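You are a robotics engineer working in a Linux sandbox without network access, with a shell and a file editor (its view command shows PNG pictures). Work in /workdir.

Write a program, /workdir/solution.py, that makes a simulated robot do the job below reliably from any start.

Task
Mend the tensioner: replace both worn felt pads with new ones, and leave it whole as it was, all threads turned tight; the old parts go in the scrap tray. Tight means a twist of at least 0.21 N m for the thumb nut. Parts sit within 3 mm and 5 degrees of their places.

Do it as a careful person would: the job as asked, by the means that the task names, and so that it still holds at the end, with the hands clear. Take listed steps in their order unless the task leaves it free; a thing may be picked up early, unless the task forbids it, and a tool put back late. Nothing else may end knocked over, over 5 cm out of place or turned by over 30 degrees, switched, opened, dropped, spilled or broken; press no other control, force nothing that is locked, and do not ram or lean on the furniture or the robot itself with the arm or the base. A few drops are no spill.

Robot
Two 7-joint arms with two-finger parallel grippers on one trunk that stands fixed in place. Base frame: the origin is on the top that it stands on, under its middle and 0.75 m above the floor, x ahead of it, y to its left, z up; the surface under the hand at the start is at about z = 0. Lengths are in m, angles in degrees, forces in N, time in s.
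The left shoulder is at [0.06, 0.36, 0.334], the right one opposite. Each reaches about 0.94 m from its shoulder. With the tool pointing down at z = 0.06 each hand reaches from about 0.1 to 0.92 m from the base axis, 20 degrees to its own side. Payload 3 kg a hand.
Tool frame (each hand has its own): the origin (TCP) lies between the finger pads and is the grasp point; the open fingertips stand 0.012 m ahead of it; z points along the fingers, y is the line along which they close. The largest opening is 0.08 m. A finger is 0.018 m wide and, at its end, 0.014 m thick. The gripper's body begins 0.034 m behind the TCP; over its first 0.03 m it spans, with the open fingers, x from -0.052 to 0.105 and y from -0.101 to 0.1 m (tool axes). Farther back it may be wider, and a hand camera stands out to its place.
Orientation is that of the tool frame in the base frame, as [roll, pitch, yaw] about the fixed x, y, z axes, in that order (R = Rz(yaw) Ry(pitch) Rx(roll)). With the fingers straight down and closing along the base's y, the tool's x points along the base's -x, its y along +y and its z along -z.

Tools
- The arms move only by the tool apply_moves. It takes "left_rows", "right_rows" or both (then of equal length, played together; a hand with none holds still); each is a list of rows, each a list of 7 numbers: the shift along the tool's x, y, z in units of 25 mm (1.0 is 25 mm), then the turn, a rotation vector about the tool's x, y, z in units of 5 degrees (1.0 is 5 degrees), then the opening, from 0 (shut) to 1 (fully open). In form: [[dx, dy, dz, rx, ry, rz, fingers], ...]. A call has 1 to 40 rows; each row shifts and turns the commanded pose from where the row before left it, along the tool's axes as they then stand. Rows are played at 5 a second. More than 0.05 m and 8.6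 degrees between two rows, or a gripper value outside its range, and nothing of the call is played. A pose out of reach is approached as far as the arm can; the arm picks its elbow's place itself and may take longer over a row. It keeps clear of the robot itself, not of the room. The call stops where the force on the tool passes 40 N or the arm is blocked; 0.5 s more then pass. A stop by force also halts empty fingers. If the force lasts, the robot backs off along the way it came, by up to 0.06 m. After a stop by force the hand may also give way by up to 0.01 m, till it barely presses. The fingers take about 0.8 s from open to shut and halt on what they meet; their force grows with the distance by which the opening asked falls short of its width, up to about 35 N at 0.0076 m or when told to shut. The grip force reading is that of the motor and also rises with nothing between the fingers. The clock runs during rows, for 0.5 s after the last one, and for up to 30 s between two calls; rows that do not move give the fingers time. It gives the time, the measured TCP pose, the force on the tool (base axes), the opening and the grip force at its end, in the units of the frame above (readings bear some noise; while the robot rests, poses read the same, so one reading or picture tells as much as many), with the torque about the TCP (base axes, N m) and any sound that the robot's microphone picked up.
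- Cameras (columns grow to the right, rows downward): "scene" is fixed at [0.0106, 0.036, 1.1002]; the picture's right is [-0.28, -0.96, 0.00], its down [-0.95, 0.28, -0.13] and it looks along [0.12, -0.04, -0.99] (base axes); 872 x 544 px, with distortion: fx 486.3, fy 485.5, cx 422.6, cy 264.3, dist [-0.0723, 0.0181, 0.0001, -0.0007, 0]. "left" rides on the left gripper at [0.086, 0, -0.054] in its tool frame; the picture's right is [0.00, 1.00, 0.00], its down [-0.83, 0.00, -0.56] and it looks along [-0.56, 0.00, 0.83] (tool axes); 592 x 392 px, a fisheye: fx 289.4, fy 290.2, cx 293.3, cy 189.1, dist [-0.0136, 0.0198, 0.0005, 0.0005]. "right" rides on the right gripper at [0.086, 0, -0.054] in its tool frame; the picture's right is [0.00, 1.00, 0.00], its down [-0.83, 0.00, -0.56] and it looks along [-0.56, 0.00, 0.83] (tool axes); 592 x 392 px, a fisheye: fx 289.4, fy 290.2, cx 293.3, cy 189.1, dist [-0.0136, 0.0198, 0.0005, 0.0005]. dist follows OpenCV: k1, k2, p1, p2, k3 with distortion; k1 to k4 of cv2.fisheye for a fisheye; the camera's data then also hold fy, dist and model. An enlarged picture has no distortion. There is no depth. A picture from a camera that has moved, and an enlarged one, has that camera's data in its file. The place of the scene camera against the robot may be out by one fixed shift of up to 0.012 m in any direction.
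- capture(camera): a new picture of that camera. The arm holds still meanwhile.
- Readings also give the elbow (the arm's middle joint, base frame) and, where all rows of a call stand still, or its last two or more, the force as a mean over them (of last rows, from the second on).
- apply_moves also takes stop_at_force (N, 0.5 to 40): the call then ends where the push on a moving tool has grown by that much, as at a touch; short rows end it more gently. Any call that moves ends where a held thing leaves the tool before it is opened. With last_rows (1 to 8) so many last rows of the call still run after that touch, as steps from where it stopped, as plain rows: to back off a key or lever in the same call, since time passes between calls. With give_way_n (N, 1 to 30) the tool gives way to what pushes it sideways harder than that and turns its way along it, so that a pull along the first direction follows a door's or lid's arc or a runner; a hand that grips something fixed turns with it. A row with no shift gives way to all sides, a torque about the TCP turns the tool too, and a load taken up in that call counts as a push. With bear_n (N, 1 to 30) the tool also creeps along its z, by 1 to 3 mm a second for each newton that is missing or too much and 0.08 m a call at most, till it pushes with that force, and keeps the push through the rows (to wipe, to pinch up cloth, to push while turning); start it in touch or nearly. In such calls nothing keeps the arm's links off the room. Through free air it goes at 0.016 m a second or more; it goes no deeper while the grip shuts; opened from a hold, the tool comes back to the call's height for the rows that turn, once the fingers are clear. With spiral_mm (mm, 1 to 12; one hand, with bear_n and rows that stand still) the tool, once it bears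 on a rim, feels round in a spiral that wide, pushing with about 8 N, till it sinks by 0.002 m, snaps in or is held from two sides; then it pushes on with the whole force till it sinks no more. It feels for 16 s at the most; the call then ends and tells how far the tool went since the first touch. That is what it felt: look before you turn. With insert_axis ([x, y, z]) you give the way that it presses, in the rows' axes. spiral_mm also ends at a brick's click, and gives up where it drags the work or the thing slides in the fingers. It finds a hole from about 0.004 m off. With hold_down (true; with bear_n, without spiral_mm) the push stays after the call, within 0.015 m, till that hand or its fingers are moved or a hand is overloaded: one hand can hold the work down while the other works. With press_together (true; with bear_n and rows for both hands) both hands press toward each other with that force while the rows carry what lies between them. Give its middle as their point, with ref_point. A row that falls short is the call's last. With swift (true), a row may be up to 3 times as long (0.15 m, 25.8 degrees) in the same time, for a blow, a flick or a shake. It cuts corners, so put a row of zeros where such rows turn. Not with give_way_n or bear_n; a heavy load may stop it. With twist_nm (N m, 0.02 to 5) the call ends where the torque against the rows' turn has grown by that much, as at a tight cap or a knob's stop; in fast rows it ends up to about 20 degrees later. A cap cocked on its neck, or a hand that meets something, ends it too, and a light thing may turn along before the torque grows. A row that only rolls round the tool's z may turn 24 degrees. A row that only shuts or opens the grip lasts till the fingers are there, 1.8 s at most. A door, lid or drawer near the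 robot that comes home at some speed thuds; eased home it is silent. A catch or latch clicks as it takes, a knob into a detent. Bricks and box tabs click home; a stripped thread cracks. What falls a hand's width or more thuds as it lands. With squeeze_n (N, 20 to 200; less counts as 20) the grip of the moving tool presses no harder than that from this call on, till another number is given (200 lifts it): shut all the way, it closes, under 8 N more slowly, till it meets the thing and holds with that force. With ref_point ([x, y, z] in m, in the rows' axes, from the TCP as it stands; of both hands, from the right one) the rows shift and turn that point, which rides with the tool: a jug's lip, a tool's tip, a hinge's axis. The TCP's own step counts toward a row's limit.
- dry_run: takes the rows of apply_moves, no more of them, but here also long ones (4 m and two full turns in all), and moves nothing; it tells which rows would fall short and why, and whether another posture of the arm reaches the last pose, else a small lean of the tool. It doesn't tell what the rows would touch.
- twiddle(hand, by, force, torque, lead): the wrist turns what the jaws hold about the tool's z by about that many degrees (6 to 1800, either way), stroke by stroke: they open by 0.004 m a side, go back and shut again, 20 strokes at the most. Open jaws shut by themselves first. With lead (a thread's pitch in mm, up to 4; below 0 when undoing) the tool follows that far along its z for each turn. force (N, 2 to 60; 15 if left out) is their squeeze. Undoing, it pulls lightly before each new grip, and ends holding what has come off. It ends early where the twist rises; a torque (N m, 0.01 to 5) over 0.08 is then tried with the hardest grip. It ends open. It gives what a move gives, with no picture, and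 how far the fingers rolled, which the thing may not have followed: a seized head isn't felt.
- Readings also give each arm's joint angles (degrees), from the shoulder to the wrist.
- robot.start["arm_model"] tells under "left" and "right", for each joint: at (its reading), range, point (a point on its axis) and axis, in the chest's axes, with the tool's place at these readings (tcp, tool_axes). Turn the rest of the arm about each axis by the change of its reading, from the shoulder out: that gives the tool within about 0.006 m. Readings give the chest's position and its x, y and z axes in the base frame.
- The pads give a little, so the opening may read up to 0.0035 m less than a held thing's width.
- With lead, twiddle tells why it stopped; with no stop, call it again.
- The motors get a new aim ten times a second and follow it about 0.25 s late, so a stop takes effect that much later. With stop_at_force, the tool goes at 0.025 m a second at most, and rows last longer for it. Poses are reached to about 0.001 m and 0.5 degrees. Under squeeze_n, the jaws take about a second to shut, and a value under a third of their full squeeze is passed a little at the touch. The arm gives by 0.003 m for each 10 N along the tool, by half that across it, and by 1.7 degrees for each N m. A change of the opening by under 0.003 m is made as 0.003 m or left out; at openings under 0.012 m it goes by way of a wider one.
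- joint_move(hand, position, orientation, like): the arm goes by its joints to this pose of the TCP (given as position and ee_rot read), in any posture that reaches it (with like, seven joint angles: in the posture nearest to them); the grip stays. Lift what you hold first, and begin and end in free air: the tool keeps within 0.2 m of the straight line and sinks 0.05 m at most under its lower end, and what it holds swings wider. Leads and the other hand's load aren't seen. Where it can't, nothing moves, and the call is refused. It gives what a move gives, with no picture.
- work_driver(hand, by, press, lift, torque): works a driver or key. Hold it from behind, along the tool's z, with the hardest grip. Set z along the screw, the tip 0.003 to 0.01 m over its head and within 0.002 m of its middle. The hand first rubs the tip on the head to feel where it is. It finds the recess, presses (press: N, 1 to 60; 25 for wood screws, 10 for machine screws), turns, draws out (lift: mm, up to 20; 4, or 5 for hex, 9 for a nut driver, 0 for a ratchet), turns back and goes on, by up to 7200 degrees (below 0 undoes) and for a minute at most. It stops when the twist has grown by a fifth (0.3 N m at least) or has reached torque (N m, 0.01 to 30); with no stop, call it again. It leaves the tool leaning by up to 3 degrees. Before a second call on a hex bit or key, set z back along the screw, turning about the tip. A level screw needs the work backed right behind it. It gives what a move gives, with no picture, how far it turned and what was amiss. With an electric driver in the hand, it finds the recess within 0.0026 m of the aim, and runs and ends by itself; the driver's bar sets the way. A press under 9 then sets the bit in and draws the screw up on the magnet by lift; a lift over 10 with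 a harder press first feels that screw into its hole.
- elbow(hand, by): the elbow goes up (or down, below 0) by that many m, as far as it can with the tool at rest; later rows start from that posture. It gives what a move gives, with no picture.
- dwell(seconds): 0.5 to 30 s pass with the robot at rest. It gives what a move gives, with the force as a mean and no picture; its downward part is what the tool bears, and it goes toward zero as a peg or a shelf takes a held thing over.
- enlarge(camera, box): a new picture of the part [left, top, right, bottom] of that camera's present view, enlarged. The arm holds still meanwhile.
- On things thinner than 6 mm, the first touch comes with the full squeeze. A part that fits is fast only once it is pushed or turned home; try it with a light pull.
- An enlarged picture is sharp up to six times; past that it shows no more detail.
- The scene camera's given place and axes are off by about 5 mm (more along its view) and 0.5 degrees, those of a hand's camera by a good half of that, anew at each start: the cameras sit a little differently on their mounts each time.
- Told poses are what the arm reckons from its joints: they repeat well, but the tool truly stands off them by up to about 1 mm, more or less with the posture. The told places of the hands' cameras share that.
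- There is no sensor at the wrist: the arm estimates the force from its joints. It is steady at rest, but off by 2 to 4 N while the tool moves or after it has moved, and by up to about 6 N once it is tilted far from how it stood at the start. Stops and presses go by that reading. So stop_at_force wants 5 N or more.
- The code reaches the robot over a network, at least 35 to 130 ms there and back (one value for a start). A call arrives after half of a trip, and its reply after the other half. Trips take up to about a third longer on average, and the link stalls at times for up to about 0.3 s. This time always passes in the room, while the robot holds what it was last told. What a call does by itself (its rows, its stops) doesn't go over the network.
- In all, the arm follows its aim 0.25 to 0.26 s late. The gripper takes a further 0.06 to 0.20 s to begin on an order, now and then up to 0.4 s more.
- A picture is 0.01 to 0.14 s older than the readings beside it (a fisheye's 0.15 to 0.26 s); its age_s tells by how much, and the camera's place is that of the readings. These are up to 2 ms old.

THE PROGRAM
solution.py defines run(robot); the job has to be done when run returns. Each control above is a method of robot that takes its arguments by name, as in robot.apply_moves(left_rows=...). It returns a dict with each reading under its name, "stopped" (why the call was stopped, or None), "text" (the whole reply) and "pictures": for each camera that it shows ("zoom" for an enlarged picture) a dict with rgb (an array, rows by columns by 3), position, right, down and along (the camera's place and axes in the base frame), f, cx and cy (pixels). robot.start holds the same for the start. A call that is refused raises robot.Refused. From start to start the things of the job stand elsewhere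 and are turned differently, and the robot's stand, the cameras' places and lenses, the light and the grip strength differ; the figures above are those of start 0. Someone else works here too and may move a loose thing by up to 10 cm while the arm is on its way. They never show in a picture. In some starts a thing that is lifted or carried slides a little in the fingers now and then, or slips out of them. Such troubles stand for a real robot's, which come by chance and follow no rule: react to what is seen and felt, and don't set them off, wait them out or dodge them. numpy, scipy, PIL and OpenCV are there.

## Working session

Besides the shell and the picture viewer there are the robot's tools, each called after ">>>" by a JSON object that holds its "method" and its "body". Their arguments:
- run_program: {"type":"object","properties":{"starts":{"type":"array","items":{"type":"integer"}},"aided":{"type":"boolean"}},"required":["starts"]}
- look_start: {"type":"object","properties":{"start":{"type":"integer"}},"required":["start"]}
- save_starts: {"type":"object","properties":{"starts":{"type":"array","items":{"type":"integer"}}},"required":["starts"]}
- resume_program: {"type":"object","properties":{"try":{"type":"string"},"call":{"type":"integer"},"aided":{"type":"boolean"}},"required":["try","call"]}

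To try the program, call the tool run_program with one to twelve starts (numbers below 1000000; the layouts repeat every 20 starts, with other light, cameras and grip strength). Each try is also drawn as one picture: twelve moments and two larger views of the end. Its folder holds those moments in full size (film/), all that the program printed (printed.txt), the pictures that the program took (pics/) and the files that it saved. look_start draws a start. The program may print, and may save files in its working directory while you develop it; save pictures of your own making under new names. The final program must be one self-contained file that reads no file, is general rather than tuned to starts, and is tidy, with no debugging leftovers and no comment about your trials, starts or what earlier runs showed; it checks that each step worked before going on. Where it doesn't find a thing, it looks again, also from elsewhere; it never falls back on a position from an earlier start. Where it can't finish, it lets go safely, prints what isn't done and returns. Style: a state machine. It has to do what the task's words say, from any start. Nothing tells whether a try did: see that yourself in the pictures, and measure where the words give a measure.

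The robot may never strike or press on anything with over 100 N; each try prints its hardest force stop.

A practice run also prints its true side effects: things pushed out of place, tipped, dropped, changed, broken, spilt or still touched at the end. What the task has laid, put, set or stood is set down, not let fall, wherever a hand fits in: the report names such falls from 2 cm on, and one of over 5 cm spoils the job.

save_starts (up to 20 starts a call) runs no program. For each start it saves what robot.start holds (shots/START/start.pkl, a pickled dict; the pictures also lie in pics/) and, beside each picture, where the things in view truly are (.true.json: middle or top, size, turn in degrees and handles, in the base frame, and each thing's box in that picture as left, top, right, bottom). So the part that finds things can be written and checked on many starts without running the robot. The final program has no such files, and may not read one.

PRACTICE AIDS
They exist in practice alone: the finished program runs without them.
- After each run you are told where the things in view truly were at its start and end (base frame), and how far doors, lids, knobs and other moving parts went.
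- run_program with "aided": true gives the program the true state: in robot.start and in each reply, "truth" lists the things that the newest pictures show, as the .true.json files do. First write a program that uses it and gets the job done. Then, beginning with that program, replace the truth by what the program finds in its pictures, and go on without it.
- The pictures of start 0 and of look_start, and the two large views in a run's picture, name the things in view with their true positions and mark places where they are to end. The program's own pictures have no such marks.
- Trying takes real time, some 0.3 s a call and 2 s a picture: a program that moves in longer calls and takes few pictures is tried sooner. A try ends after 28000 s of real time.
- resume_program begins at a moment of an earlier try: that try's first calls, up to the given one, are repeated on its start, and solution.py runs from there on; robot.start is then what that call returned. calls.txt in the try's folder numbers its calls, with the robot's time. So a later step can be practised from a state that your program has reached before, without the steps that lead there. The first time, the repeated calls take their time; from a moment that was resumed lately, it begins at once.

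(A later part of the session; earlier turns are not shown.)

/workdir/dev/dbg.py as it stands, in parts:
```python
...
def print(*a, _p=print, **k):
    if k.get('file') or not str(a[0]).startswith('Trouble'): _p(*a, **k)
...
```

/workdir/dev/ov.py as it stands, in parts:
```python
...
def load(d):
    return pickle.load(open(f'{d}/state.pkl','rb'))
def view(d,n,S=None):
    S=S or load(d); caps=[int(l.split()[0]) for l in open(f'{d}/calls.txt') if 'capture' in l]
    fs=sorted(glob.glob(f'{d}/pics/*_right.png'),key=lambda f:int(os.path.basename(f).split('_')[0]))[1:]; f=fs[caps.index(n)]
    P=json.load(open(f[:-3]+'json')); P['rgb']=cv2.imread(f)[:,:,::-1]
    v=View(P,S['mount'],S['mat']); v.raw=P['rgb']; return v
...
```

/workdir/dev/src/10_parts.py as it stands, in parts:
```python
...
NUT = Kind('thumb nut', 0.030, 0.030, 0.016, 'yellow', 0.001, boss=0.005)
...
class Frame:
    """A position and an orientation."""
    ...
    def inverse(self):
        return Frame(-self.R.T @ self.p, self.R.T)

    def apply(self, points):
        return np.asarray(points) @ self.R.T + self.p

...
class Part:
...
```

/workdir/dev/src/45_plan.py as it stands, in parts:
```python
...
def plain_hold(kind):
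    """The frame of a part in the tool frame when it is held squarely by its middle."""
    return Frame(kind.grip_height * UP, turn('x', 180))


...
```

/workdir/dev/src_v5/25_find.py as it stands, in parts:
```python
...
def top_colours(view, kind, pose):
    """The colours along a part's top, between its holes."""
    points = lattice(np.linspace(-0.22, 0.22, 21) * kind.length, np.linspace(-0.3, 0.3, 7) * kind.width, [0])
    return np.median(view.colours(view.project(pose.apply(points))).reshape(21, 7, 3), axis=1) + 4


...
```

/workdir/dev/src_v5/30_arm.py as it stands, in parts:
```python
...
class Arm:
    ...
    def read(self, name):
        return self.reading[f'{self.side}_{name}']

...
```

View /tmp/a.png

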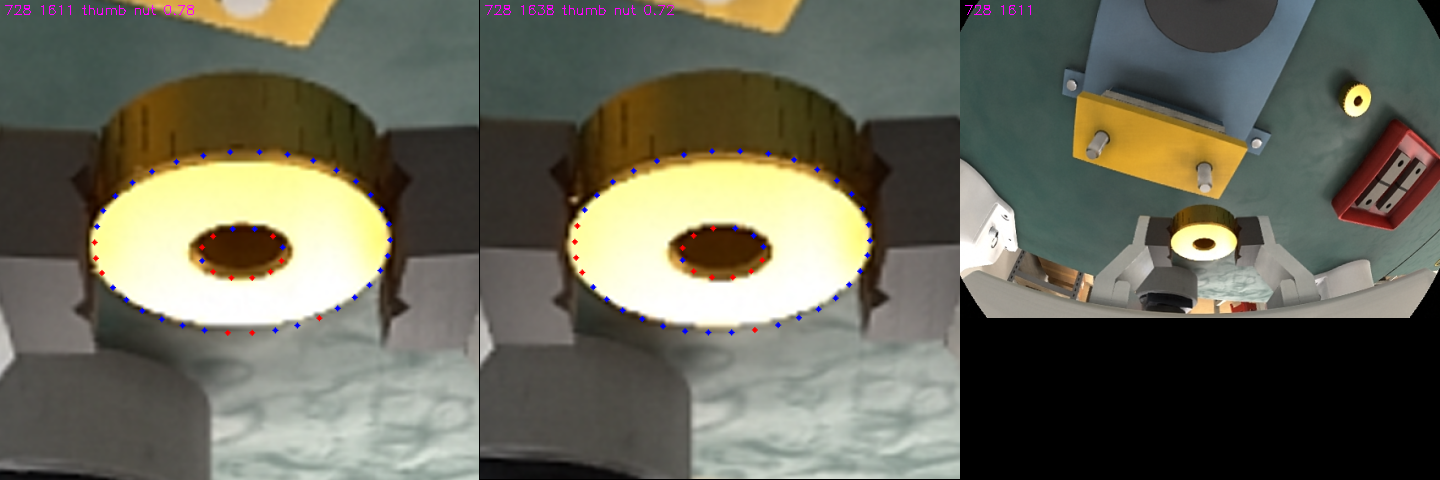

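```bash
cd /workdir/dev; cat > t_nh.py <<'E'
# nut hold statistics: measured vs truth
exec(open('/workdir/dev/ov.py').read().split("if __name__")[0])
rows=[]
for d in sorted(glob.glob('/workdir/runs/0[45][0-9]_start*')):
    if int(d.split('/')[-1][:3])<44 or not os.path.exists(d+'/state.pkl'): continue
    S=load(d); k=0
    for s in S['seen']:
        if s['kind']!='thumb nut' or s['state']!='start_nut' or not s['truth']: continue
        k+=1
        if k>4: break
        tool=Frame(*s['tool']); m=plain_hold(NUT).inverse()@(tool.inverse()@Frame(s['p'],s['R']))
        t=min((t for t in s['truth'] if t['name']=='thumb nut'),key=lambda t:np.linalg.norm(np.array(t['centre'])-s['p']))
        tp=(plain_hold(NUT).inverse()@tool.inverse()).apply(np.array(t['centre']))+[0,0,.008]
        v=view(d,s['n'],S); c=np.median(top_colours(v,NUT,Frame(s['p'],s['R'])),0)
        rows.append((d[-12:],s['n'],m.p*1000,Part(NUT,m).tilt,tp*1000,t.get('tilt',0),s['s'],c[2]/c[1],c[1]))
pickle.dump(rows,open('/tmp/nh.pkl','wb'))
print(len(rows)); e=np.array([r[2]-r[4] for r in rows]); print('err mean',e.mean(0).round(2),'sd',e.std(0).round(2))
for r in rows:
    if np.abs(r[2]).max()>1.8 or r[3]>2.5 or r[7]>.6 or np.abs(r[4]).max()>2.5: print(r[0],r[1],r[2].round(1),'%.1f'%r[3],'true',r[4].round(1),r[5],'sup %.2f b%.2f g%.0f'%r[6:])
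E
python t_nh.py
```

```text
103
err mean [-2.35  0.1  -1.35] sd [2.47 0.52 0.9 ]
044_start600 756 [-4.4 -0.1 -2.2] 2.4 true [-0.1  0.  -0.8] 0 sup 0.90 b0.53 g164
044_start600 840 [-5.2  0.1 -1.6] 2.8 true [-1.3  0.9  0. ] 0 sup 0.88 b0.53 g155
044_start601 404 [-3.1 -0.3 -0.9] 0.9 true [-0.  -0.7 -0.4] 0 sup 0.88 b0.51 g184
044_start601 489 [-5.4 -0.1 -1.8] 1.1 true [-1.3  0.6 -0.3] 1 sup 0.85 b0.52 g191
044_start602 383 [-3.9  0.  -0.8] 2.2 true [-0.4  0.5  0.8] 0 sup 0.75 b0.78 g254
044_start602 466 [-3.4 -0.  -1.5] 1.5 true [-0.8 -0.1 -0.3] 0 sup 0.79 b0.66 g255
044_start603 349 [-3.3  0.4 -0.9] 1.3 true [-0.3  0.4 -0.1] 0 sup 0.81 b0.68 g252
044_start603 434 [-3.7  0.5 -0.9] 1.3 true [-0.6 -0.5 -0.1] 0 sup 0.85 b0.70 g257
044_start604 379 [-4.  -0.1 -1.3] 1.5 true [-0.8  0.  -0.6] 0 sup 0.85 b0.57 g235
044_start605 467 [-4.1  0.3 -1.5] 1.7 true [-0.8  0.2 -0.4] 0 sup 0.81 b0.64 g246
044_start605 560 [-3.7  0.5 -1.7] 2.0 true [ 0.1  0.  -0.1] 0 sup 0.88 b0.57 g212
044_start606 358 [-3.9 -0.2 -0.9] 1.4 true [-1.2 -0.4  0.2] 0 sup 0.90 b0.53 g246
044_start606 490 [-3.4  0.1 -0.8] 1.2 true [-0.4  0.5 -0.4] 0 sup 0.85 b0.52 g217
044_start607 458 [-4.4  0.3 -1.8] 2.6 true [-2.1 -0.5 -0. ] 0 sup 0.85 b0.44 g61
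044_start607 542 [-3.9  0.4 -2.1] 3.0 true [-0.6 -0.6 -0.8] 0 sup 0.90 b0.46 g62
044_start608 397 [-2.9 -0.1 -3.9] 3.0 true [-0.9  0.4 -2.5] 0 sup 0.94 b0.51 g140
044_start608 425 [-4.2 -0.  -2.1] 2.6 true [ 0.1  1.  -0.6] 0 sup 0.92 b0.52 g146
044_start608 510 [-4.6 -0.2 -2.1] 2.8 true [-1.6  0.2 -0.8] 0 sup 0.88 b0.52 g140
044_start609 316 [0.1 0.4 0.3] 1.1 true [ 0.4  0.2 -0.6] 0 sup 0.71 b0.84 g238
044_start609 400 [-2.1  0.7 -0.7] 0.9 true [ 1.1 -0.1  0.1] 0 sup 0.77 b0.67 g219
045_start604 329 [-3.1  0.8 -1.1] 1.5 true [-0.5  0.   0.2] 0 sup 0.88 b0.57 g236
045_start604 423 [-2.9  0.6 -1.5] 1.9 true [-0.1  0.  -0.4] 1 sup 0.83 b0.64 g247
045_start610 322 [-2.3 -0.1 -0.8] 2.4 true [0.4 0.4 0.9] 0 sup 0.83 b0.76 g251
045_start610 407 [-1.9  0.2 -1.5] 2.5 true [ 0.5  0.  -0.3] 0 sup 0.83 b0.71 g255
045_start611 324 [-2.9  0.6 -1.2] 0.9 true [0.5 0.2 0.1] 0 sup 0.85 b0.59 g211
045_start611 408 [-3.   0.6 -1.1] 1.0 true [-0.2 -0.3 -0.3] 1 sup 0.88 b0.56 g237
045_start612 347 [-4.1 -0.4 -1.1] 1.2 true [-0.7  0.1 -0.7] 0 sup 0.83 b0.52 g198
045_start612 432 [-3.4 -0.  -1.6] 2.5 true [-0.4  0.2 -0.5] 0 sup 0.92 b0.50 g174
045_start613 469 [-2.9 -0.2 -3.4] 2.9 true [ 0.1  0.6 -2.3] 0 sup 0.73 b0.70 g228
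045_start613 497 [-0.9 -0.1 -0.4] 3.1 true [ 0.6  1.1 -0. ] 1 sup 0.85 b0.78 g219
045_start613 581 [-2.5 -0.2 -0.9] 2.7 true [ 0.6  0.5 -0.1] 0 sup 0.88 b0.73 g215
045_start614 373 [-2.1  0.1 -1.3] 2.9 true [ 0.6 -0.5  0.4] 0 sup 0.90 b0.47 g84
045_start614 460 [-3.1  0.2 -1.8] 3.2 true [-0.3  0.3 -0.4] 0 sup 0.96 b0.47 g75
045_start616 324 [-4.6  0.5 -2.4] 0.8 true [-1.8 -0.4 -0.4] 0 sup 0.79 b0.50 g207
045_start616 411 [-3.5  0.2 -2.9] 2.1 true [-1.3 -0.3 -1.6] 1 sup 0.83 b0.50 g186
045_start617 532 [-4.  -0.1 -1.6] 0.6 true [-1.3  0.2 -0.6] 0 sup 0.81 b0.53 g217
045_start617 620 [-2.6 -0.2 -1.9] 1.1 true [-0.2  0.3 -0.2] 0 sup 0.83 b0.52 g180
045_start618 395 [-3.4  0.4 -0.8] 0.9 true [-0.7  0.1 -0.1] 0 sup 0.81 b0.52 g168
045_start618 478 [-2.4  0.5 -2.6] 1.9 true [ 0.3 -0.8 -1. ] 0 sup 0.88 b0.51 g156
045_start619 388 [-3.   0.1 -3.6] 2.3 true [-0.7  0.4 -1.2] 0 sup 0.88 b0.46 g79
045_start619 417 [-4.  -0.1 -3.6] 2.9 true [-1.2 -0.1 -0.9] 0 sup 0.92 b0.45 g75
045_start619 444 [-4.7 -0.1 -3.6] 2.7 true [-2.6  1.  -1.2] 0 sup 0.90 b0.43 g71
045_start619 472 [-4.2 -0.1 -3. ] 2.9 true [-1.7  0.5 -0.9] 0 sup 0.92 b0.46 g79
046_start614 331 [-2.1  0.3 -1.5] 3.0 true [0.2 0.2 0.2] 0 sup 0.94 b0.47 g80
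046_start614 420 [-1.9  0.3 -1.6] 2.7 true [-0.   0.6 -0.2] 0 sup 0.94 b0.44 g64
046_start615 346 [-1.5  0.3 -0.9] 1.0 true [ 0.7  0.3 -0.1] 0 sup 0.81 b0.64 g244
046_start615 431 [-4.1  0.2 -2. ] 1.9 true [-1.  -0.1 -0.5] 0 sup 0.90 b0.60 g248
046_start620 1181 [-1.6  0.4 -2.1] 1.6 true [ 0.  -0.1 -1.2] 0 sup 0.88 b0.52 g106
046_start621 435 [10.9  0.1  0.9] 2.2 true [-0.1  0.   0.5] 0 sup 0.31 b1.10 g258
046_start621 462 [ 4.6  0.1 -4. ] 5.5 true [-0.2 -0.2 -0.1] 1 sup 0.40 b1.10 g258
046_start621 545 [10.2 -0.2  0. ] 1.4 true [-0.9  0.2 -0.4] 0 sup 0.38 b1.10 g258
046_start621 572 [ 4.7  0.2 -3.7] 5.5 true [-1.5 -0.1  0.2] 1 sup 0.38 b1.10 g258
046_start622 319 [-3.3 -0.2 -1.7] 3.1 true [-0.5 -0.6  0.5] 0 sup 0.90 b0.51 g138
046_start622 402 [-4.4 -0.2 -2.8] 3.3 true [-0.7  0.2 -0.1] 0 sup 0.92 b0.50 g120
046_start623 463 [-4.1  0.4 -2.3] 1.7 true [-0.4  0.2 -0.9] 0 sup 0.88 b0.57 g225
046_start623 546 [-4.1  0.4 -1.9] 1.5 true [-1.2  0.   0.3] 0 sup 0.88 b0.58 g223
046_start624 324 [-3.8 -0.  -1. ] 0.7 true [-1.4  0.8 -0. ] 0 sup 0.85 b0.55 g235
046_start624 409 [-4.3  0.3 -2.4] 1.5 true [-1.4  0.3 -0.8] 0 sup 0.83 b0.61 g257
046_start625 408 [-5.2  0.  -2.8] 0.5 true [-1.3 -0.2  0. ] 0 sup 0.83 b0.52 g145
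046_start625 560 [-4.3 -0.  -1.7] 2.4 true [ 0.2 -0.2  1.5] 0 sup 0.92 b0.52 g134
046_start626 413 [-2.9  0.1 -1.8] 2.7 true [-0.2 -0.   0.2] 0 sup 0.88 b0.52 g150
046_start626 496 [-2.8  0.1 -1.7] 1.5 true [-0.8  0.2 -0.1] 0 sup 0.85 b0.51 g173
046_start627 419 [-2.5  0.6 -1.2] 0.7 true [-0.   0.5 -0.1] 0 sup 0.79 b0.52 g156
046_start627 503 [-2.9  0.4 -1.3] 2.0 true [-0.1 -0.1 -0.5] 0 sup 0.90 b0.50 g144
047_start704 719 [-5.1 -0.5 -1.1] 1.7 true [-1.5 -0.1  0.6] 0 sup 0.81 b0.52 g190
047_start704 863 [-5.  -0.3 -1.1] 1.8 true [-1.3 -0.1  0.6] 0 sup 0.79 b0.55 g206
047_start711 785 [0.9 0.2 0.9] 0.4 true [-0.9 -0.2 -0.4] 0 sup 0.71 b0.86 g248
047_start711 869 [2.4 0.2 2.4] 0.6 true [-0.8  0.2  0.3] 0 sup 0.69 b0.75 g258
048_start705 985 [-0.6 -0.2  0.1] 2.9 true [-0.5 -0.1  0. ] 0 sup 0.82 b1.03 g258
048_start705 1070 [-3.2 -0.6 -1.1] 2.9 true [-1.  -0.3 -0.3] 0 sup 0.85 b0.87 g258
048_start709 758 [-3.3  0.3 -1.3] 1.3 true [-0.2 -0.5 -0.4] 0 sup 0.90 b0.61 g246
048_start709 938 [-2.5  0.1 -0.9] 1.7 true [-0.1 -0.1  0.3] 0 sup 0.96 b0.53 g256
048_start718 1097 [-3.3 -0.6 -1.4] 0.5 true [-0.3  0.   0.1] 0 sup 0.81 b0.53 g157
048_start718 1179 [-2.1 -0.6 -1.1] 0.4 true [-0.1 -0.2 -0.5] 0 sup 0.79 b0.53 g147
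049_start722 769 [-3.5  0.3 -1.7] 1.2 true [-0.3 -0.3  0.4] 0 sup 0.85 b0.50 g209
049_start722 852 [-3.5  0.2 -2.3] 2.5 true [ 0.4  0.3 -0.3] 0 sup 0.79 b0.49 g191
049_start726 889 [-4.2  0.2 -0.7] 1.3 true [-0.8  0.1  0.3] 0 sup 0.85 b0.55 g177
049_start726 1003 [-3.   0.  -1.2] 0.8 true [-0.6  0.3 -0. ] 0 sup 0.79 b0.57 g208
049_start728 1312 [-3.5  0.3 -1.3] 4.1 true [-0.5 -0.7  0.1] 0 sup 0.83 b0.91 g258
049_start728 1339 [-6.2  0.3 -2.6] 4.6 true [-1.2  0.2 -0.6] 0 sup 0.72 b0.87 g258
049_start728 1366 [-5.4  0.2 -2. ] 4.8 true [-0.7  0.   0.1] 1 sup 0.80 b0.82 g258
049_start728 1394 [-4.3  0.5 -2.1] 4.5 true [-0.8 -0.5 -0.1] 0 sup 0.85 b0.90 g258
049_start735 913 [-6.2 -0.3 -2.4] 2.5 true [-1.5 -0.5  0.8] 0 sup 0.85 b0.54 g111
049_start735 981 [-5.7 -0.3 -2.8] 3.0 true [-1.3  0.1 -0.4] 0 sup 0.85 b0.54 g119
049_start735 1066 [-6.  -0.2 -3.4] 3.1 true [-1.7 -0.7 -1.7] 0 sup 0.92 b0.52 g105
049_start735 1093 [-4.1 -0.  -1.7] 3.2 true [-0.1 -1.  -0.1] 1 sup 0.92 b0.53 g93
049_start737 1146 [-3.8 -0.  -2.5] 0.8 true [-2.2 -0.2 -1.9] 0 sup 0.75 b0.52 g209
049_start737 1230 [-2.6  0.  -1.6] 1.4 true [-0.2 -0.6 -0.3] 0 sup 0.79 b0.52 g202
049_start739 1287 [-3.3  0.4 -2.3] 0.6 true [-1.  -0.  -0.6] 0 sup 0.83 b0.51 g200
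049_start739 1435 [-2.5  0.4 -1. ] 0.5 true [-0.3 -0.7  0. ] 0 sup 0.88 b0.52 g212
053_start620 1111 [-4.5 -0.1 -1.6] 2.2 true [-1.8 -0.2  0.5] 0 sup 0.92 b0.53 g118
053_start620 1195 [-3.2 -0.2 -3.3] 2.5 true [-0.6 -0.6 -1.3] 1 sup 0.90 b0.52 g107
053_start620 1223 [-3.1 -0.  -3.7] 3.0 true [ 0.2 -0.2 -0.8] 0 sup 0.85 b0.52 g109
053_start620 1250 [-2.3 -0.1 -1.2] 1.8 true [ 0.7 -0.7  0.1] 2 sup 0.88 b0.53 g118
054_start620 439 [-2.2  0.1 -1.3] 2.0 true [ 1.   0.1 -0.2] 0 sup 0.85 b0.52 g118
054_start620 525 [-1.9  0.2 -2.9] 2.6 true [ 0.8 -0.9 -1.5] 0 sup 0.85 b0.51 g103
054_start640 464 [-2.1 -0.2 -1.7] 2.7 true [ 0.5 -0.4 -0.3] 0 sup 0.85 b0.51 g155
054_start640 549 [-3.2  0.  -1.3] 2.7 true [-0.3 -0.  -0. ] 0 sup 0.90 b0.51 g154
054_start660 425 [-2.5  0.2 -0.6] 0.8 true [-0.7 -0.2 -0.4] 0 sup 0.88 b0.54 g210
054_start660 509 [-3.3  0.1 -1.8] 1.4 true [-0.5 -0.4 -0.4] 1 sup 0.85 b0.55 g186
054_start680 419 [-4.   0.3 -1.3] 2.6 true [-0.2  0.4  0.2] 1 sup 0.96 b0.51 g148
054_start680 505 [-3.   0.3 -1.9] 1.1 true [-0.3  0.6 -0.9] 0 sup 0.85 b0.51 g151
```

```bash
cd /workdir; ls dev dev/src; wc -l dev/src/*; cat dev/src/00_head.py dev/src/10_parts.py dev/src/20_vision.py
```

```text
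dev:
base.py
build.sh
cal014.pkl
dbg.py
dq.sh
dr.sh
e1.py
e10.py
e2.py
e3.py
e4.py
e5.py
e6.py
e7.py
e8.py
e9.py
fk.py
jg.sh
juggle.py
log.sh
mont.py
ov.py
pads.py
scan0.py
sj.sh
sm.sh
src
src_v1
src_v2
src_v3
src_v4
src_v5
st.sh
stats.py
sub.py
sv.py
t1.py
t_cal.py
t_carve.py
t_dead.py
t_find.py
t_g.py
t_g2.py
t_hand.py
t_id.py
t_ik.py
t_l0.py
t_mask.py
t_nh.py
t_plan.py
t_s1.py
t_search.py
t_sh.py
t_spool.py
t_steep.py
t_tp.py
t_tray.py
t_true.py
t_well.py

dev/src:
00_head.py
10_parts.py
20_vision.py
25_find.py
27_locate.py
30_arm.py
40_bench.py
45_plan.py
50_job.py
   14 dev/src/00_head.py
  174 dev/src/10_parts.py
  221 dev/src/20_vision.py
  144 dev/src/25_find.py
  164 dev/src/27_locate.py
  198 dev/src/30_arm.py
  186 dev/src/40_bench.py
  212 dev/src/45_plan.py
  741 dev/src/50_job.py
 2054 total
"""Mend the wire tensioner: replace its two worn felt pads.

The right arm does the work, guided by its hand camera; the left arm is put out of the way.
Lengths are in metres and angles in degrees unless a name says otherwise.
"""
from copy import copy
from dataclasses import dataclass, replace
from itertools import islice, product, starmap

import cv2
import numpy as np
from scipy.spatial.transform import Rotation


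# ---------------------------------------------------------------------------------------------
# The parts
# ---------------------------------------------------------------------------------------------

@dataclass(frozen=True)
class Kind:
    """Size and look of a part. Its frame lies in the middle of its top, x along its length."""
    name: str
    length: float
    width: float
    height: float
    colour: str
    grip_height: float = 0.0    # of the TCP over its top
    boss: float = 0.0           # how much of the height is a boss under its body
    soft: bool = False
    grooved: bool = False
    flat: 'Kind' = None         # of a bar on its edge: the same as it lies flat

    @property
    def size(self):
        return np.array([self.length, self.width, self.height])

    @property
    def middle(self):
        return np.array([0.0, 0.0, (self.boss - self.height) / 2])

    @property
    def release(self):
        """An opening of the fingers that lets go of it."""
        return (self.flat or self).width + 0.01


NUT = Kind('thumb nut', 0.030, 0.030, 0.016, 'yellow', 0.001, boss=0.005)
GUARD = Kind('wire guard', 0.102, 0.044, 0.008, 'yellow', 0.0055)
PLATE = Kind('pressure plate', 0.094, 0.036, 0.008, 'grey', 0.0055)
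NEW_PAD = Kind('new pad', 0.088, 0.028, 0.010, 'grey', 0.0045, soft=True)
WORN_PAD = Kind('worn pad', 0.088, 0.028, 0.010, 'grey', 0.0045, soft=True, grooved=True)
TRAY = Kind('scrap tray', 0.150, 0.130, 0.028, 'red')

WORN_STACK = [WORN_PAD, WORN_PAD, PLATE, GUARD]
MENDED_STACK = [NEW_PAD, NEW_PAD, PLATE, GUARD]

STUD_OFFSET = 0.032
STUD_TOP = 0.081
HOLE_RADIUS = 0.0048
BASE_TOP = 0.012
PEDESTAL_TOP = 0.028
GUARD_TOP = 0.064
NUT_TOP = 0.080
TRAY_FLOOR = 0.004
TRAY_WALL = 0.004
BENCH = (-0.16, 0.70, -0.62, 0.62)

UP = np.array([0.0, 0.0, 1.0])


def turn(axes, degrees):
    return Rotation.from_euler(axes, degrees, degrees=True).as_matrix()


def wrap(degrees, around=0.0, period=360.0):
    return around + (degrees - around + period / 2) % period - period / 2


def direction(degrees):
    return np.array([np.cos(np.radians(degrees)), np.sin(np.radians(degrees)), 0.0])


def apart(a, b):
    """Distance between two points as seen from above."""
    return float(np.hypot(a[0] - b[0], a[1] - b[1]))


def lattice(xs, ys, zs):
    return np.stack(np.meshgrid(xs, ys, zs, indexing='ij'), -1).reshape(-1, 3)


@dataclass(frozen=True, eq=False)
class Frame:
    """A position and an orientation."""
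    p: np.ndarray
    R: np.ndarray

    @staticmethod
    def level(x, y, z, yaw=0.0):
        return Frame(np.array([x, y, z], float), turn('z', yaw))

    def __matmul__(self, other):
        return Frame(self.p + self.R @ other.p, self.R @ other.R)

    def inverse(self):
        return Frame(-self.R.T @ self.p, self.R.T)

    def apply(self, points):
        return np.asarray(points) @ self.R.T + self.p

    def nudged(self, step):
        """This frame after a shift and a rotation vector (radians) along its own axes."""
        return self @ Frame(np.array(step[:3], float), Rotation.from_rotvec(step[3:6]).as_matrix())

    def at_height(self, z):
        return Frame(np.array([self.p[0], self.p[1], z]), self.R)

    def facing(self, yaw):
        """This frame, or the same turned end for end if that lies nearer to a yaw."""
        return self @ Frame.level(0, 0, 0, wrap(self.yaw, yaw, 180) - self.yaw)

    @property
    def yaw(self):
        return float(np.degrees(np.arctan2(self.R[1, 0], self.R[0, 0])))

    @property
    def angle(self):
        return float(np.degrees(Rotation.from_matrix(self.R).magnitude()))


@dataclass(eq=False)
class Part:
    kind: Kind
    pose: Frame
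    sureness: float = 0.0       # of the search from all sides that has found it
    hinders: bool = False       # the hand from getting at another

    @property
    def middle(self):
        return self.pose.apply(self.kind.middle)

    @property
    def tilt(self):
        return float(np.degrees(np.arccos(np.clip(self.pose.R[2, 2], -1, 1))))

    @property
    def is_level(self):
        return self.tilt < 1 or self.tilt > 179

    @property
    def is_on_edge(self):
        return self.kind is not NUT and abs(self.pose.R[2, 1]) > 1.4 * abs(self.pose.R[2, 2])

    @property
    def lies_on_mat(self):
        """Flat and the right way up."""
        return self.tilt < 1 and abs(self.pose.p[2] - self.kind.height) < 0.002

    @property
    def bearing(self):
        """Which way a bar points as seen from above, or which way a nut is tipped."""
        x, y, _ = self.pose.R[:, 2 if self.kind is NUT and not self.is_level else 0]
        return float(np.degrees(np.arctan2(y, x)))

    @property
    def turned_over(self):
        return Part(self.kind, self.pose @ Frame(2 * self.kind.middle, turn('x', 180)))

    @property
    def edgewise(self):
        """A bar on its edge, taken for a narrow and tall one that stands upright."""
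        kind, upward = self.kind, self.pose.R[:, 1] * np.sign(self.pose.R[2, 1])
        return Part.lying(Kind(kind.name, kind.length, kind.height, kind.width, kind.colour, flat=kind),
                          self.middle + (upward - UP) * kind.width / 3, self.bearing, self.slope(self.bearing))

    def slope(self, heading):
        """How far the part is tipped up toward a heading."""
        ahead = direction(heading)
        if self.kind is NUT:
            return float(np.degrees(np.arctan2(-self.pose.R[:, 2] @ ahead, self.pose.R[2, 2])))
        return wrap(float(np.degrees(np.arctan2(self.pose.R[2, 0], self.pose.R[:, 0] @ ahead))), 0, 180)

    @staticmethod
    def lying(kind, middle, heading, slope=0.0):
        orientation = turn('yz', [-slope, heading])
        return Part(kind, Frame(middle - orientation @ kind.middle, orientation))



# ---------------------------------------------------------------------------------------------
# Seeing: pictures, outlines, and fitting the one to the other
# ---------------------------------------------------------------------------------------------

# For each colour of part, the mix of red, green and blue in which it stands out, the mat being grey.
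TONES = {'yellow': (0.5, 0.25, -0.75), 'grey': (1.0, -0.5, -0.5), 'red': (0.6, -0.3, -0.3)}


class View:
    """A picture of the hand's fisheye camera.

    mount is the error of the camera's told pose; the colours are scaled so that the mat is grey.
    """

    def __init__(self, picture, mount, mat_colour):
        self.rgb = cv2.GaussianBlur(picture['rgb'].astype(np.float32), (0, 0), 0.7)
        self.rgb /= np.float32(mat_colour)
        self.told = Frame(np.array(picture['position'], float),
                          np.array([picture['right'], picture['down'], picture['along']], float).T)
        self.focal = np.array([picture['f'], picture['fy']])
        self.centre = np.array([picture['cx'], picture['cy']])
        self.dist = picture['dist']
        self.camera = self.told.nudged(mount)

    def project(self, points, camera=None):
        local = (camera or self.camera).inverse().apply(points)
        off_axis = np.maximum(np.hypot(local[..., 0], local[..., 1]), 1e-9)
        angle = np.arctan2(off_axis, local[..., 2])
        bent = angle * np.polyval([*self.dist[3::-1], 1.0], angle ** 2)
        return self.centre + self.focal * local[..., :2] * (bent / off_axis)[..., None]

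    def shows(self, pixels):
        rows, columns = self.rgb.shape[:2]
        inside = ((pixels >= 3) & (pixels < [columns - 3, rows - 3])).all(-1)
        return inside & (np.linalg.norm(pixels - self.centre, axis=-1) < 0.5 * columns)

    def colours(self, pixels):
        grid = pixels.reshape(-1, pixels.shape[-2], 2).astype(np.float32)
        values = cv2.remap(self.rgb, grid, None, cv2.INTER_LINEAR, borderMode=cv2.BORDER_REPLICATE)
        return values.reshape(*pixels.shape[:-1], 3)


def segment(a, b):
    length = np.linalg.norm(b - a)
    along = np.linspace(0.002, length - 0.002, max(2, int(length / 0.003)))[:, None]
    tangent = (b - a) / length
    return a + along * tangent, np.tile(tangent, (len(along), 1))


def arc(x, z, radius, start, end, count):
    angles = np.radians(start + (end - start) * (np.arange(count) + 0.5) / count)
    cos, sin = np.cos(angles), np.sin(angles)
    return (np.stack([x + radius * cos, radius * sin, np.full(count, z)], 1),
            np.sign(end - start) * np.stack([-sin, cos, np.zeros(count)], 1))


def outline(kind, eye):
    """Points and tangents of a part's silhouette and holes as seen from eye, in the part's frame.

    The part lies to the left of each tangent.
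    """
    if kind is NUT:
        edges = [arc(0, -0.0003, 0.015, 0, 360, 36), arc(0, 0, 0.0042, 360, 0, 12)]
    else:
        half = np.array([kind.length / 2, kind.width / 2, 0.0])
        corners = [half * signs for signs in ([1, 1, 0], [-1, 1, 0], [-1, -1, 0], [1, -1, 0])]
        edges = []
        for a, b in zip(corners, corners[1:] + corners[:1]):
            middle = (a + b) / 2
            side_shows = (eye - middle) @ middle > 0 and kind is not PLATE
            drop = kind.height * UP * side_shows
            edges.append(segment(a - drop, b - drop))
        if kind is not TRAY:
            edges += [arc(x, 0, HOLE_RADIUS, 360, 0, 14) for x in (-STUD_OFFSET, STUD_OFFSET)]
    return np.vstack([e[0] for e in edges]), np.vstack([e[1] for e in edges])


def hidden(points, eye, uprights):
    """Which points lie behind one of the upright cylinders (x, y, radius, top) as seen from eye."""
    behind = np.zeros(len(points), bool)
    for x, y, radius, top in uprights:
        reach = np.clip((top - points[:, 2]) / (eye[2] - points[:, 2]), 0, 1)
        ray = (eye - points)[:, :2] * reach[:, None]
        to_axis = np.array([x, y]) - points[:, :2]
        share = np.clip((to_axis * ray).sum(1) / ((ray ** 2).sum(1) + 1e-12), 0, 1)
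        behind |= np.linalg.norm(to_axis - share[:, None] * ray, axis=1) < radius
    return behind


class Edges:
    """How strong an edge a picture has across each point of a part's outline, near a pose."""
    STEP = 0.5
    FAINT = 0.012

    def __init__(self, view, kind, pose, reach, uprights=()):
        eye = view.camera.p
        points, tangents = outline(kind, pose.inverse().apply(eye))
        pixels = view.project(pose.apply(points))
        keep = view.shows(pixels) & ~hidden(pose.apply(points), eye, uprights)
        self.in_view = view.shows(pixels).mean()
        self.view, self.points, self.pixels = view, points[keep], pixels[keep]
        along = view.project(pose.apply(self.points + 1e-4 * tangents[keep])) - self.pixels
        along /= np.linalg.norm(along, axis=1, keepdims=True) + 1e-12
        self.normals = along[:, ::-1] * [-1, 1]
        self.offsets = np.arange(-reach, reach + 0.01, self.STEP)
        self.strength = np.zeros((len(self.points), len(self.offsets)))
        if len(self.points):
            across = np.arange(-reach - 1, reach + 1.01, self.STEP)
            lines = self.pixels[:, None] + across[:, None] * self.normals[:, None]
            profile = np.mean([view.colours(lines + k * along[:, None]) for k in (-1, 0, 1)], axis=0)
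            tone = profile @ TONES[kind.colour]
            fall = np.maximum(0, tone[:, :-4] - tone[:, 4:]) / 2
            self.strength = fall / (profile[..., 1].mean(1, keepdims=True) + 30)

    def shifts(self, pose, mount=None):
        """How far each point moves across its edge when the pose and the mount change to these."""
        camera = None if mount is None else self.view.told.nudged(mount)
        return ((self.view.project(pose.apply(self.points), camera) - self.pixels) * self.normals).sum(1)

    def peaks(self):
        """For each point the offset of the likeliest edge, and the trust in it."""
        s = self.strength
        inner = s[:, 1:-1]
        worth = (inner >= s[:, :-2]) * (inner > s[:, 2:]) * inner / (inner + 3 * self.FAINT)
        worth = worth * np.exp(-0.5 * (self.offsets[1:-1] / (0.6 * self.offsets[-1])) ** 2)
        rows, best = np.arange(len(s)), worth.argmax(1) + 1
        before, at, after = s[rows, best - 1], s[rows, best], s[rows, best + 1]
        fraction = np.clip((before - after) / np.minimum(2 * (before - 2 * at + after), -1e-9), -0.5, 0.5)
        trust = (worth.max(1) > 0) * at ** 2 / (at ** 2 + (2 * self.FAINT) ** 2)
        return self.offsets[best] + fraction * self.STEP, trust


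def slopes(function, size):
    """Jacobian at zero of a function of a small step."""
    base = function(np.zeros(size))
    return np.stack([(function(step) - base) / 1e-5 for step in np.eye(size) * 1e-5], 1)


def vote(view, kind, pose, spans, uprights=()):
    """Of a grid of poses within spans (three shifts, three turns), the one best on the edges."""
    spans = np.array([*spans[:3], *np.radians(spans[3:])])
    edges = Edges(view, kind, pose, 1, uprights)
    if len(edges.points) < 10:
        return pose
    gain = slopes(lambda step: edges.shifts(pose.nudged(step)), 6)
    sweep = np.abs(gain).max(0) * spans
    edges = Edges(view, kind, pose, min(40, np.ceil(sweep.sum()) + 2), uprights)
    counts = np.minimum(np.ceil(sweep / 1.2), 9).astype(int)
    grid = np.stack(np.meshgrid(*[np.linspace(-s, s, 2 * n + 1) for s, n in zip(spans, counts)]), -1)
    grid = grid.reshape(-1, 6)
    columns = np.rint((grid @ gain.T - edges.offsets[0]) / edges.STEP).astype(int)
    worth = edges.strength / (edges.strength + 3 * edges.FAINT)
    scores = worth[np.arange(len(gain)), np.clip(columns, 0, len(edges.offsets) - 1)].mean(1)
    return pose.nudged(grid[scores.argmax()])


def robust_step(gain, offsets, trust, scatter, so_far):
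    """Least-squares step that brings edge points onto their edges, deaf to stray ones.

    scatter holds how far each unknown is expected to stray, so_far how far it has strayed.
    """
    step, prior = np.zeros(len(scatter)), np.diag(1 / np.maximum(scatter, 1e-9) ** 2)
    for tolerance in (3.0, 1.5, 0.8, 0.6, 0.6):
        weights = trust / (1 + ((offsets - gain @ step) / tolerance) ** 2) ** 2
        step = np.linalg.solve((gain.T * weights) @ gain + prior, (gain.T * weights) @ offsets - prior @ so_far)
    return step


def support(view, kind, pose, uprights=()):
    """The share of a part's outline that lies on an edge of the picture."""
    edges = Edges(view, kind, pose, 2.5, uprights)
    if len(edges.points) < 10 or edges.in_view < 0.6:
        return 0.0
    offsets, trust = edges.peaks()
    tolerance = max(1.0, 0.0005 * view.focal[0] / np.linalg.norm(view.camera.p - pose.p))
    return float(np.mean((np.abs(offsets) < tolerance) * np.minimum(1, trust / 0.3)))


def fit(view, kind, pose, scatter, uprights=()):
    """Refine a pose that is right to a few pixels; scatter (shifts, turns) is how unsure it is."""
    scatter = np.array([*scatter[:3], *np.radians(scatter[3:])])
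    so_far = np.zeros(6)
    for reach in (4, 3, 2.5):
        edges = Edges(view, kind, pose, reach, uprights)
        if len(edges.points) < 10:
            break
        gain = slopes(lambda step: edges.shifts(pose.nudged(step)), 6)
        step = robust_step(gain, *edges.peaks(), scatter, so_far)
        pose, so_far = pose.nudged(step), so_far + step
    return pose


def calibrate(views, pose, uprights):
    """The camera's mount and the guard's pose, from pictures of the guard taken from all round."""
    mount, so_far = np.zeros(6), np.zeros(12)
    scatter = np.array([0.01, 0.01, 0.0002, 0, 0, 0.05, 0.003, 0.003, 0.003, 0.006, 0.006, 0.006])
    seen = []
    for view in views:
        view.camera = view.told
        rough = vote(view, GUARD, pose, (0.009, 0.009, 0, 0, 0, 3), uprights(pose))
        rough = vote(view, GUARD, rough, (0.002, 0.002, 0.008, 0, 0, 0), uprights(rough))
        seen.append(fit(view, GUARD, rough, (0.003, 0.003, 0.003, 0.5, 0.5, 1), uprights(rough)))
    for _ in range(4):
        edges = [Edges(view, GUARD, at, 2.5, uprights(at)) for view, at in zip(views, seen)]

        def shifts(step):
            return np.concatenate([e.shifts(pose.nudged(step[:6]), mount + step[6:]) for e in edges])

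        offsets, trust = (np.concatenate(column) for column in zip(*[e.peaks() for e in edges]))
        offsets = offsets - shifts(np.zeros(12))
        gain = slopes(shifts, 12)
        guess = np.linalg.solve((gain.T * trust) @ gain + np.diag(1 / np.maximum(scatter, 1e-9) ** 2),
                                (gain.T * trust) @ offsets - so_far / np.maximum(scatter, 1e-9) ** 2)
        step = guess + robust_step(gain, offsets - gain @ guess, trust, scatter, so_far + guess)
        pose, mount, so_far = pose.nudged(step[:6]), mount + step[6:], so_far + step
        for view in views:
            view.camera = view.told.nudged(mount)
        seen = [pose] * len(views)
    return mount, pose
```

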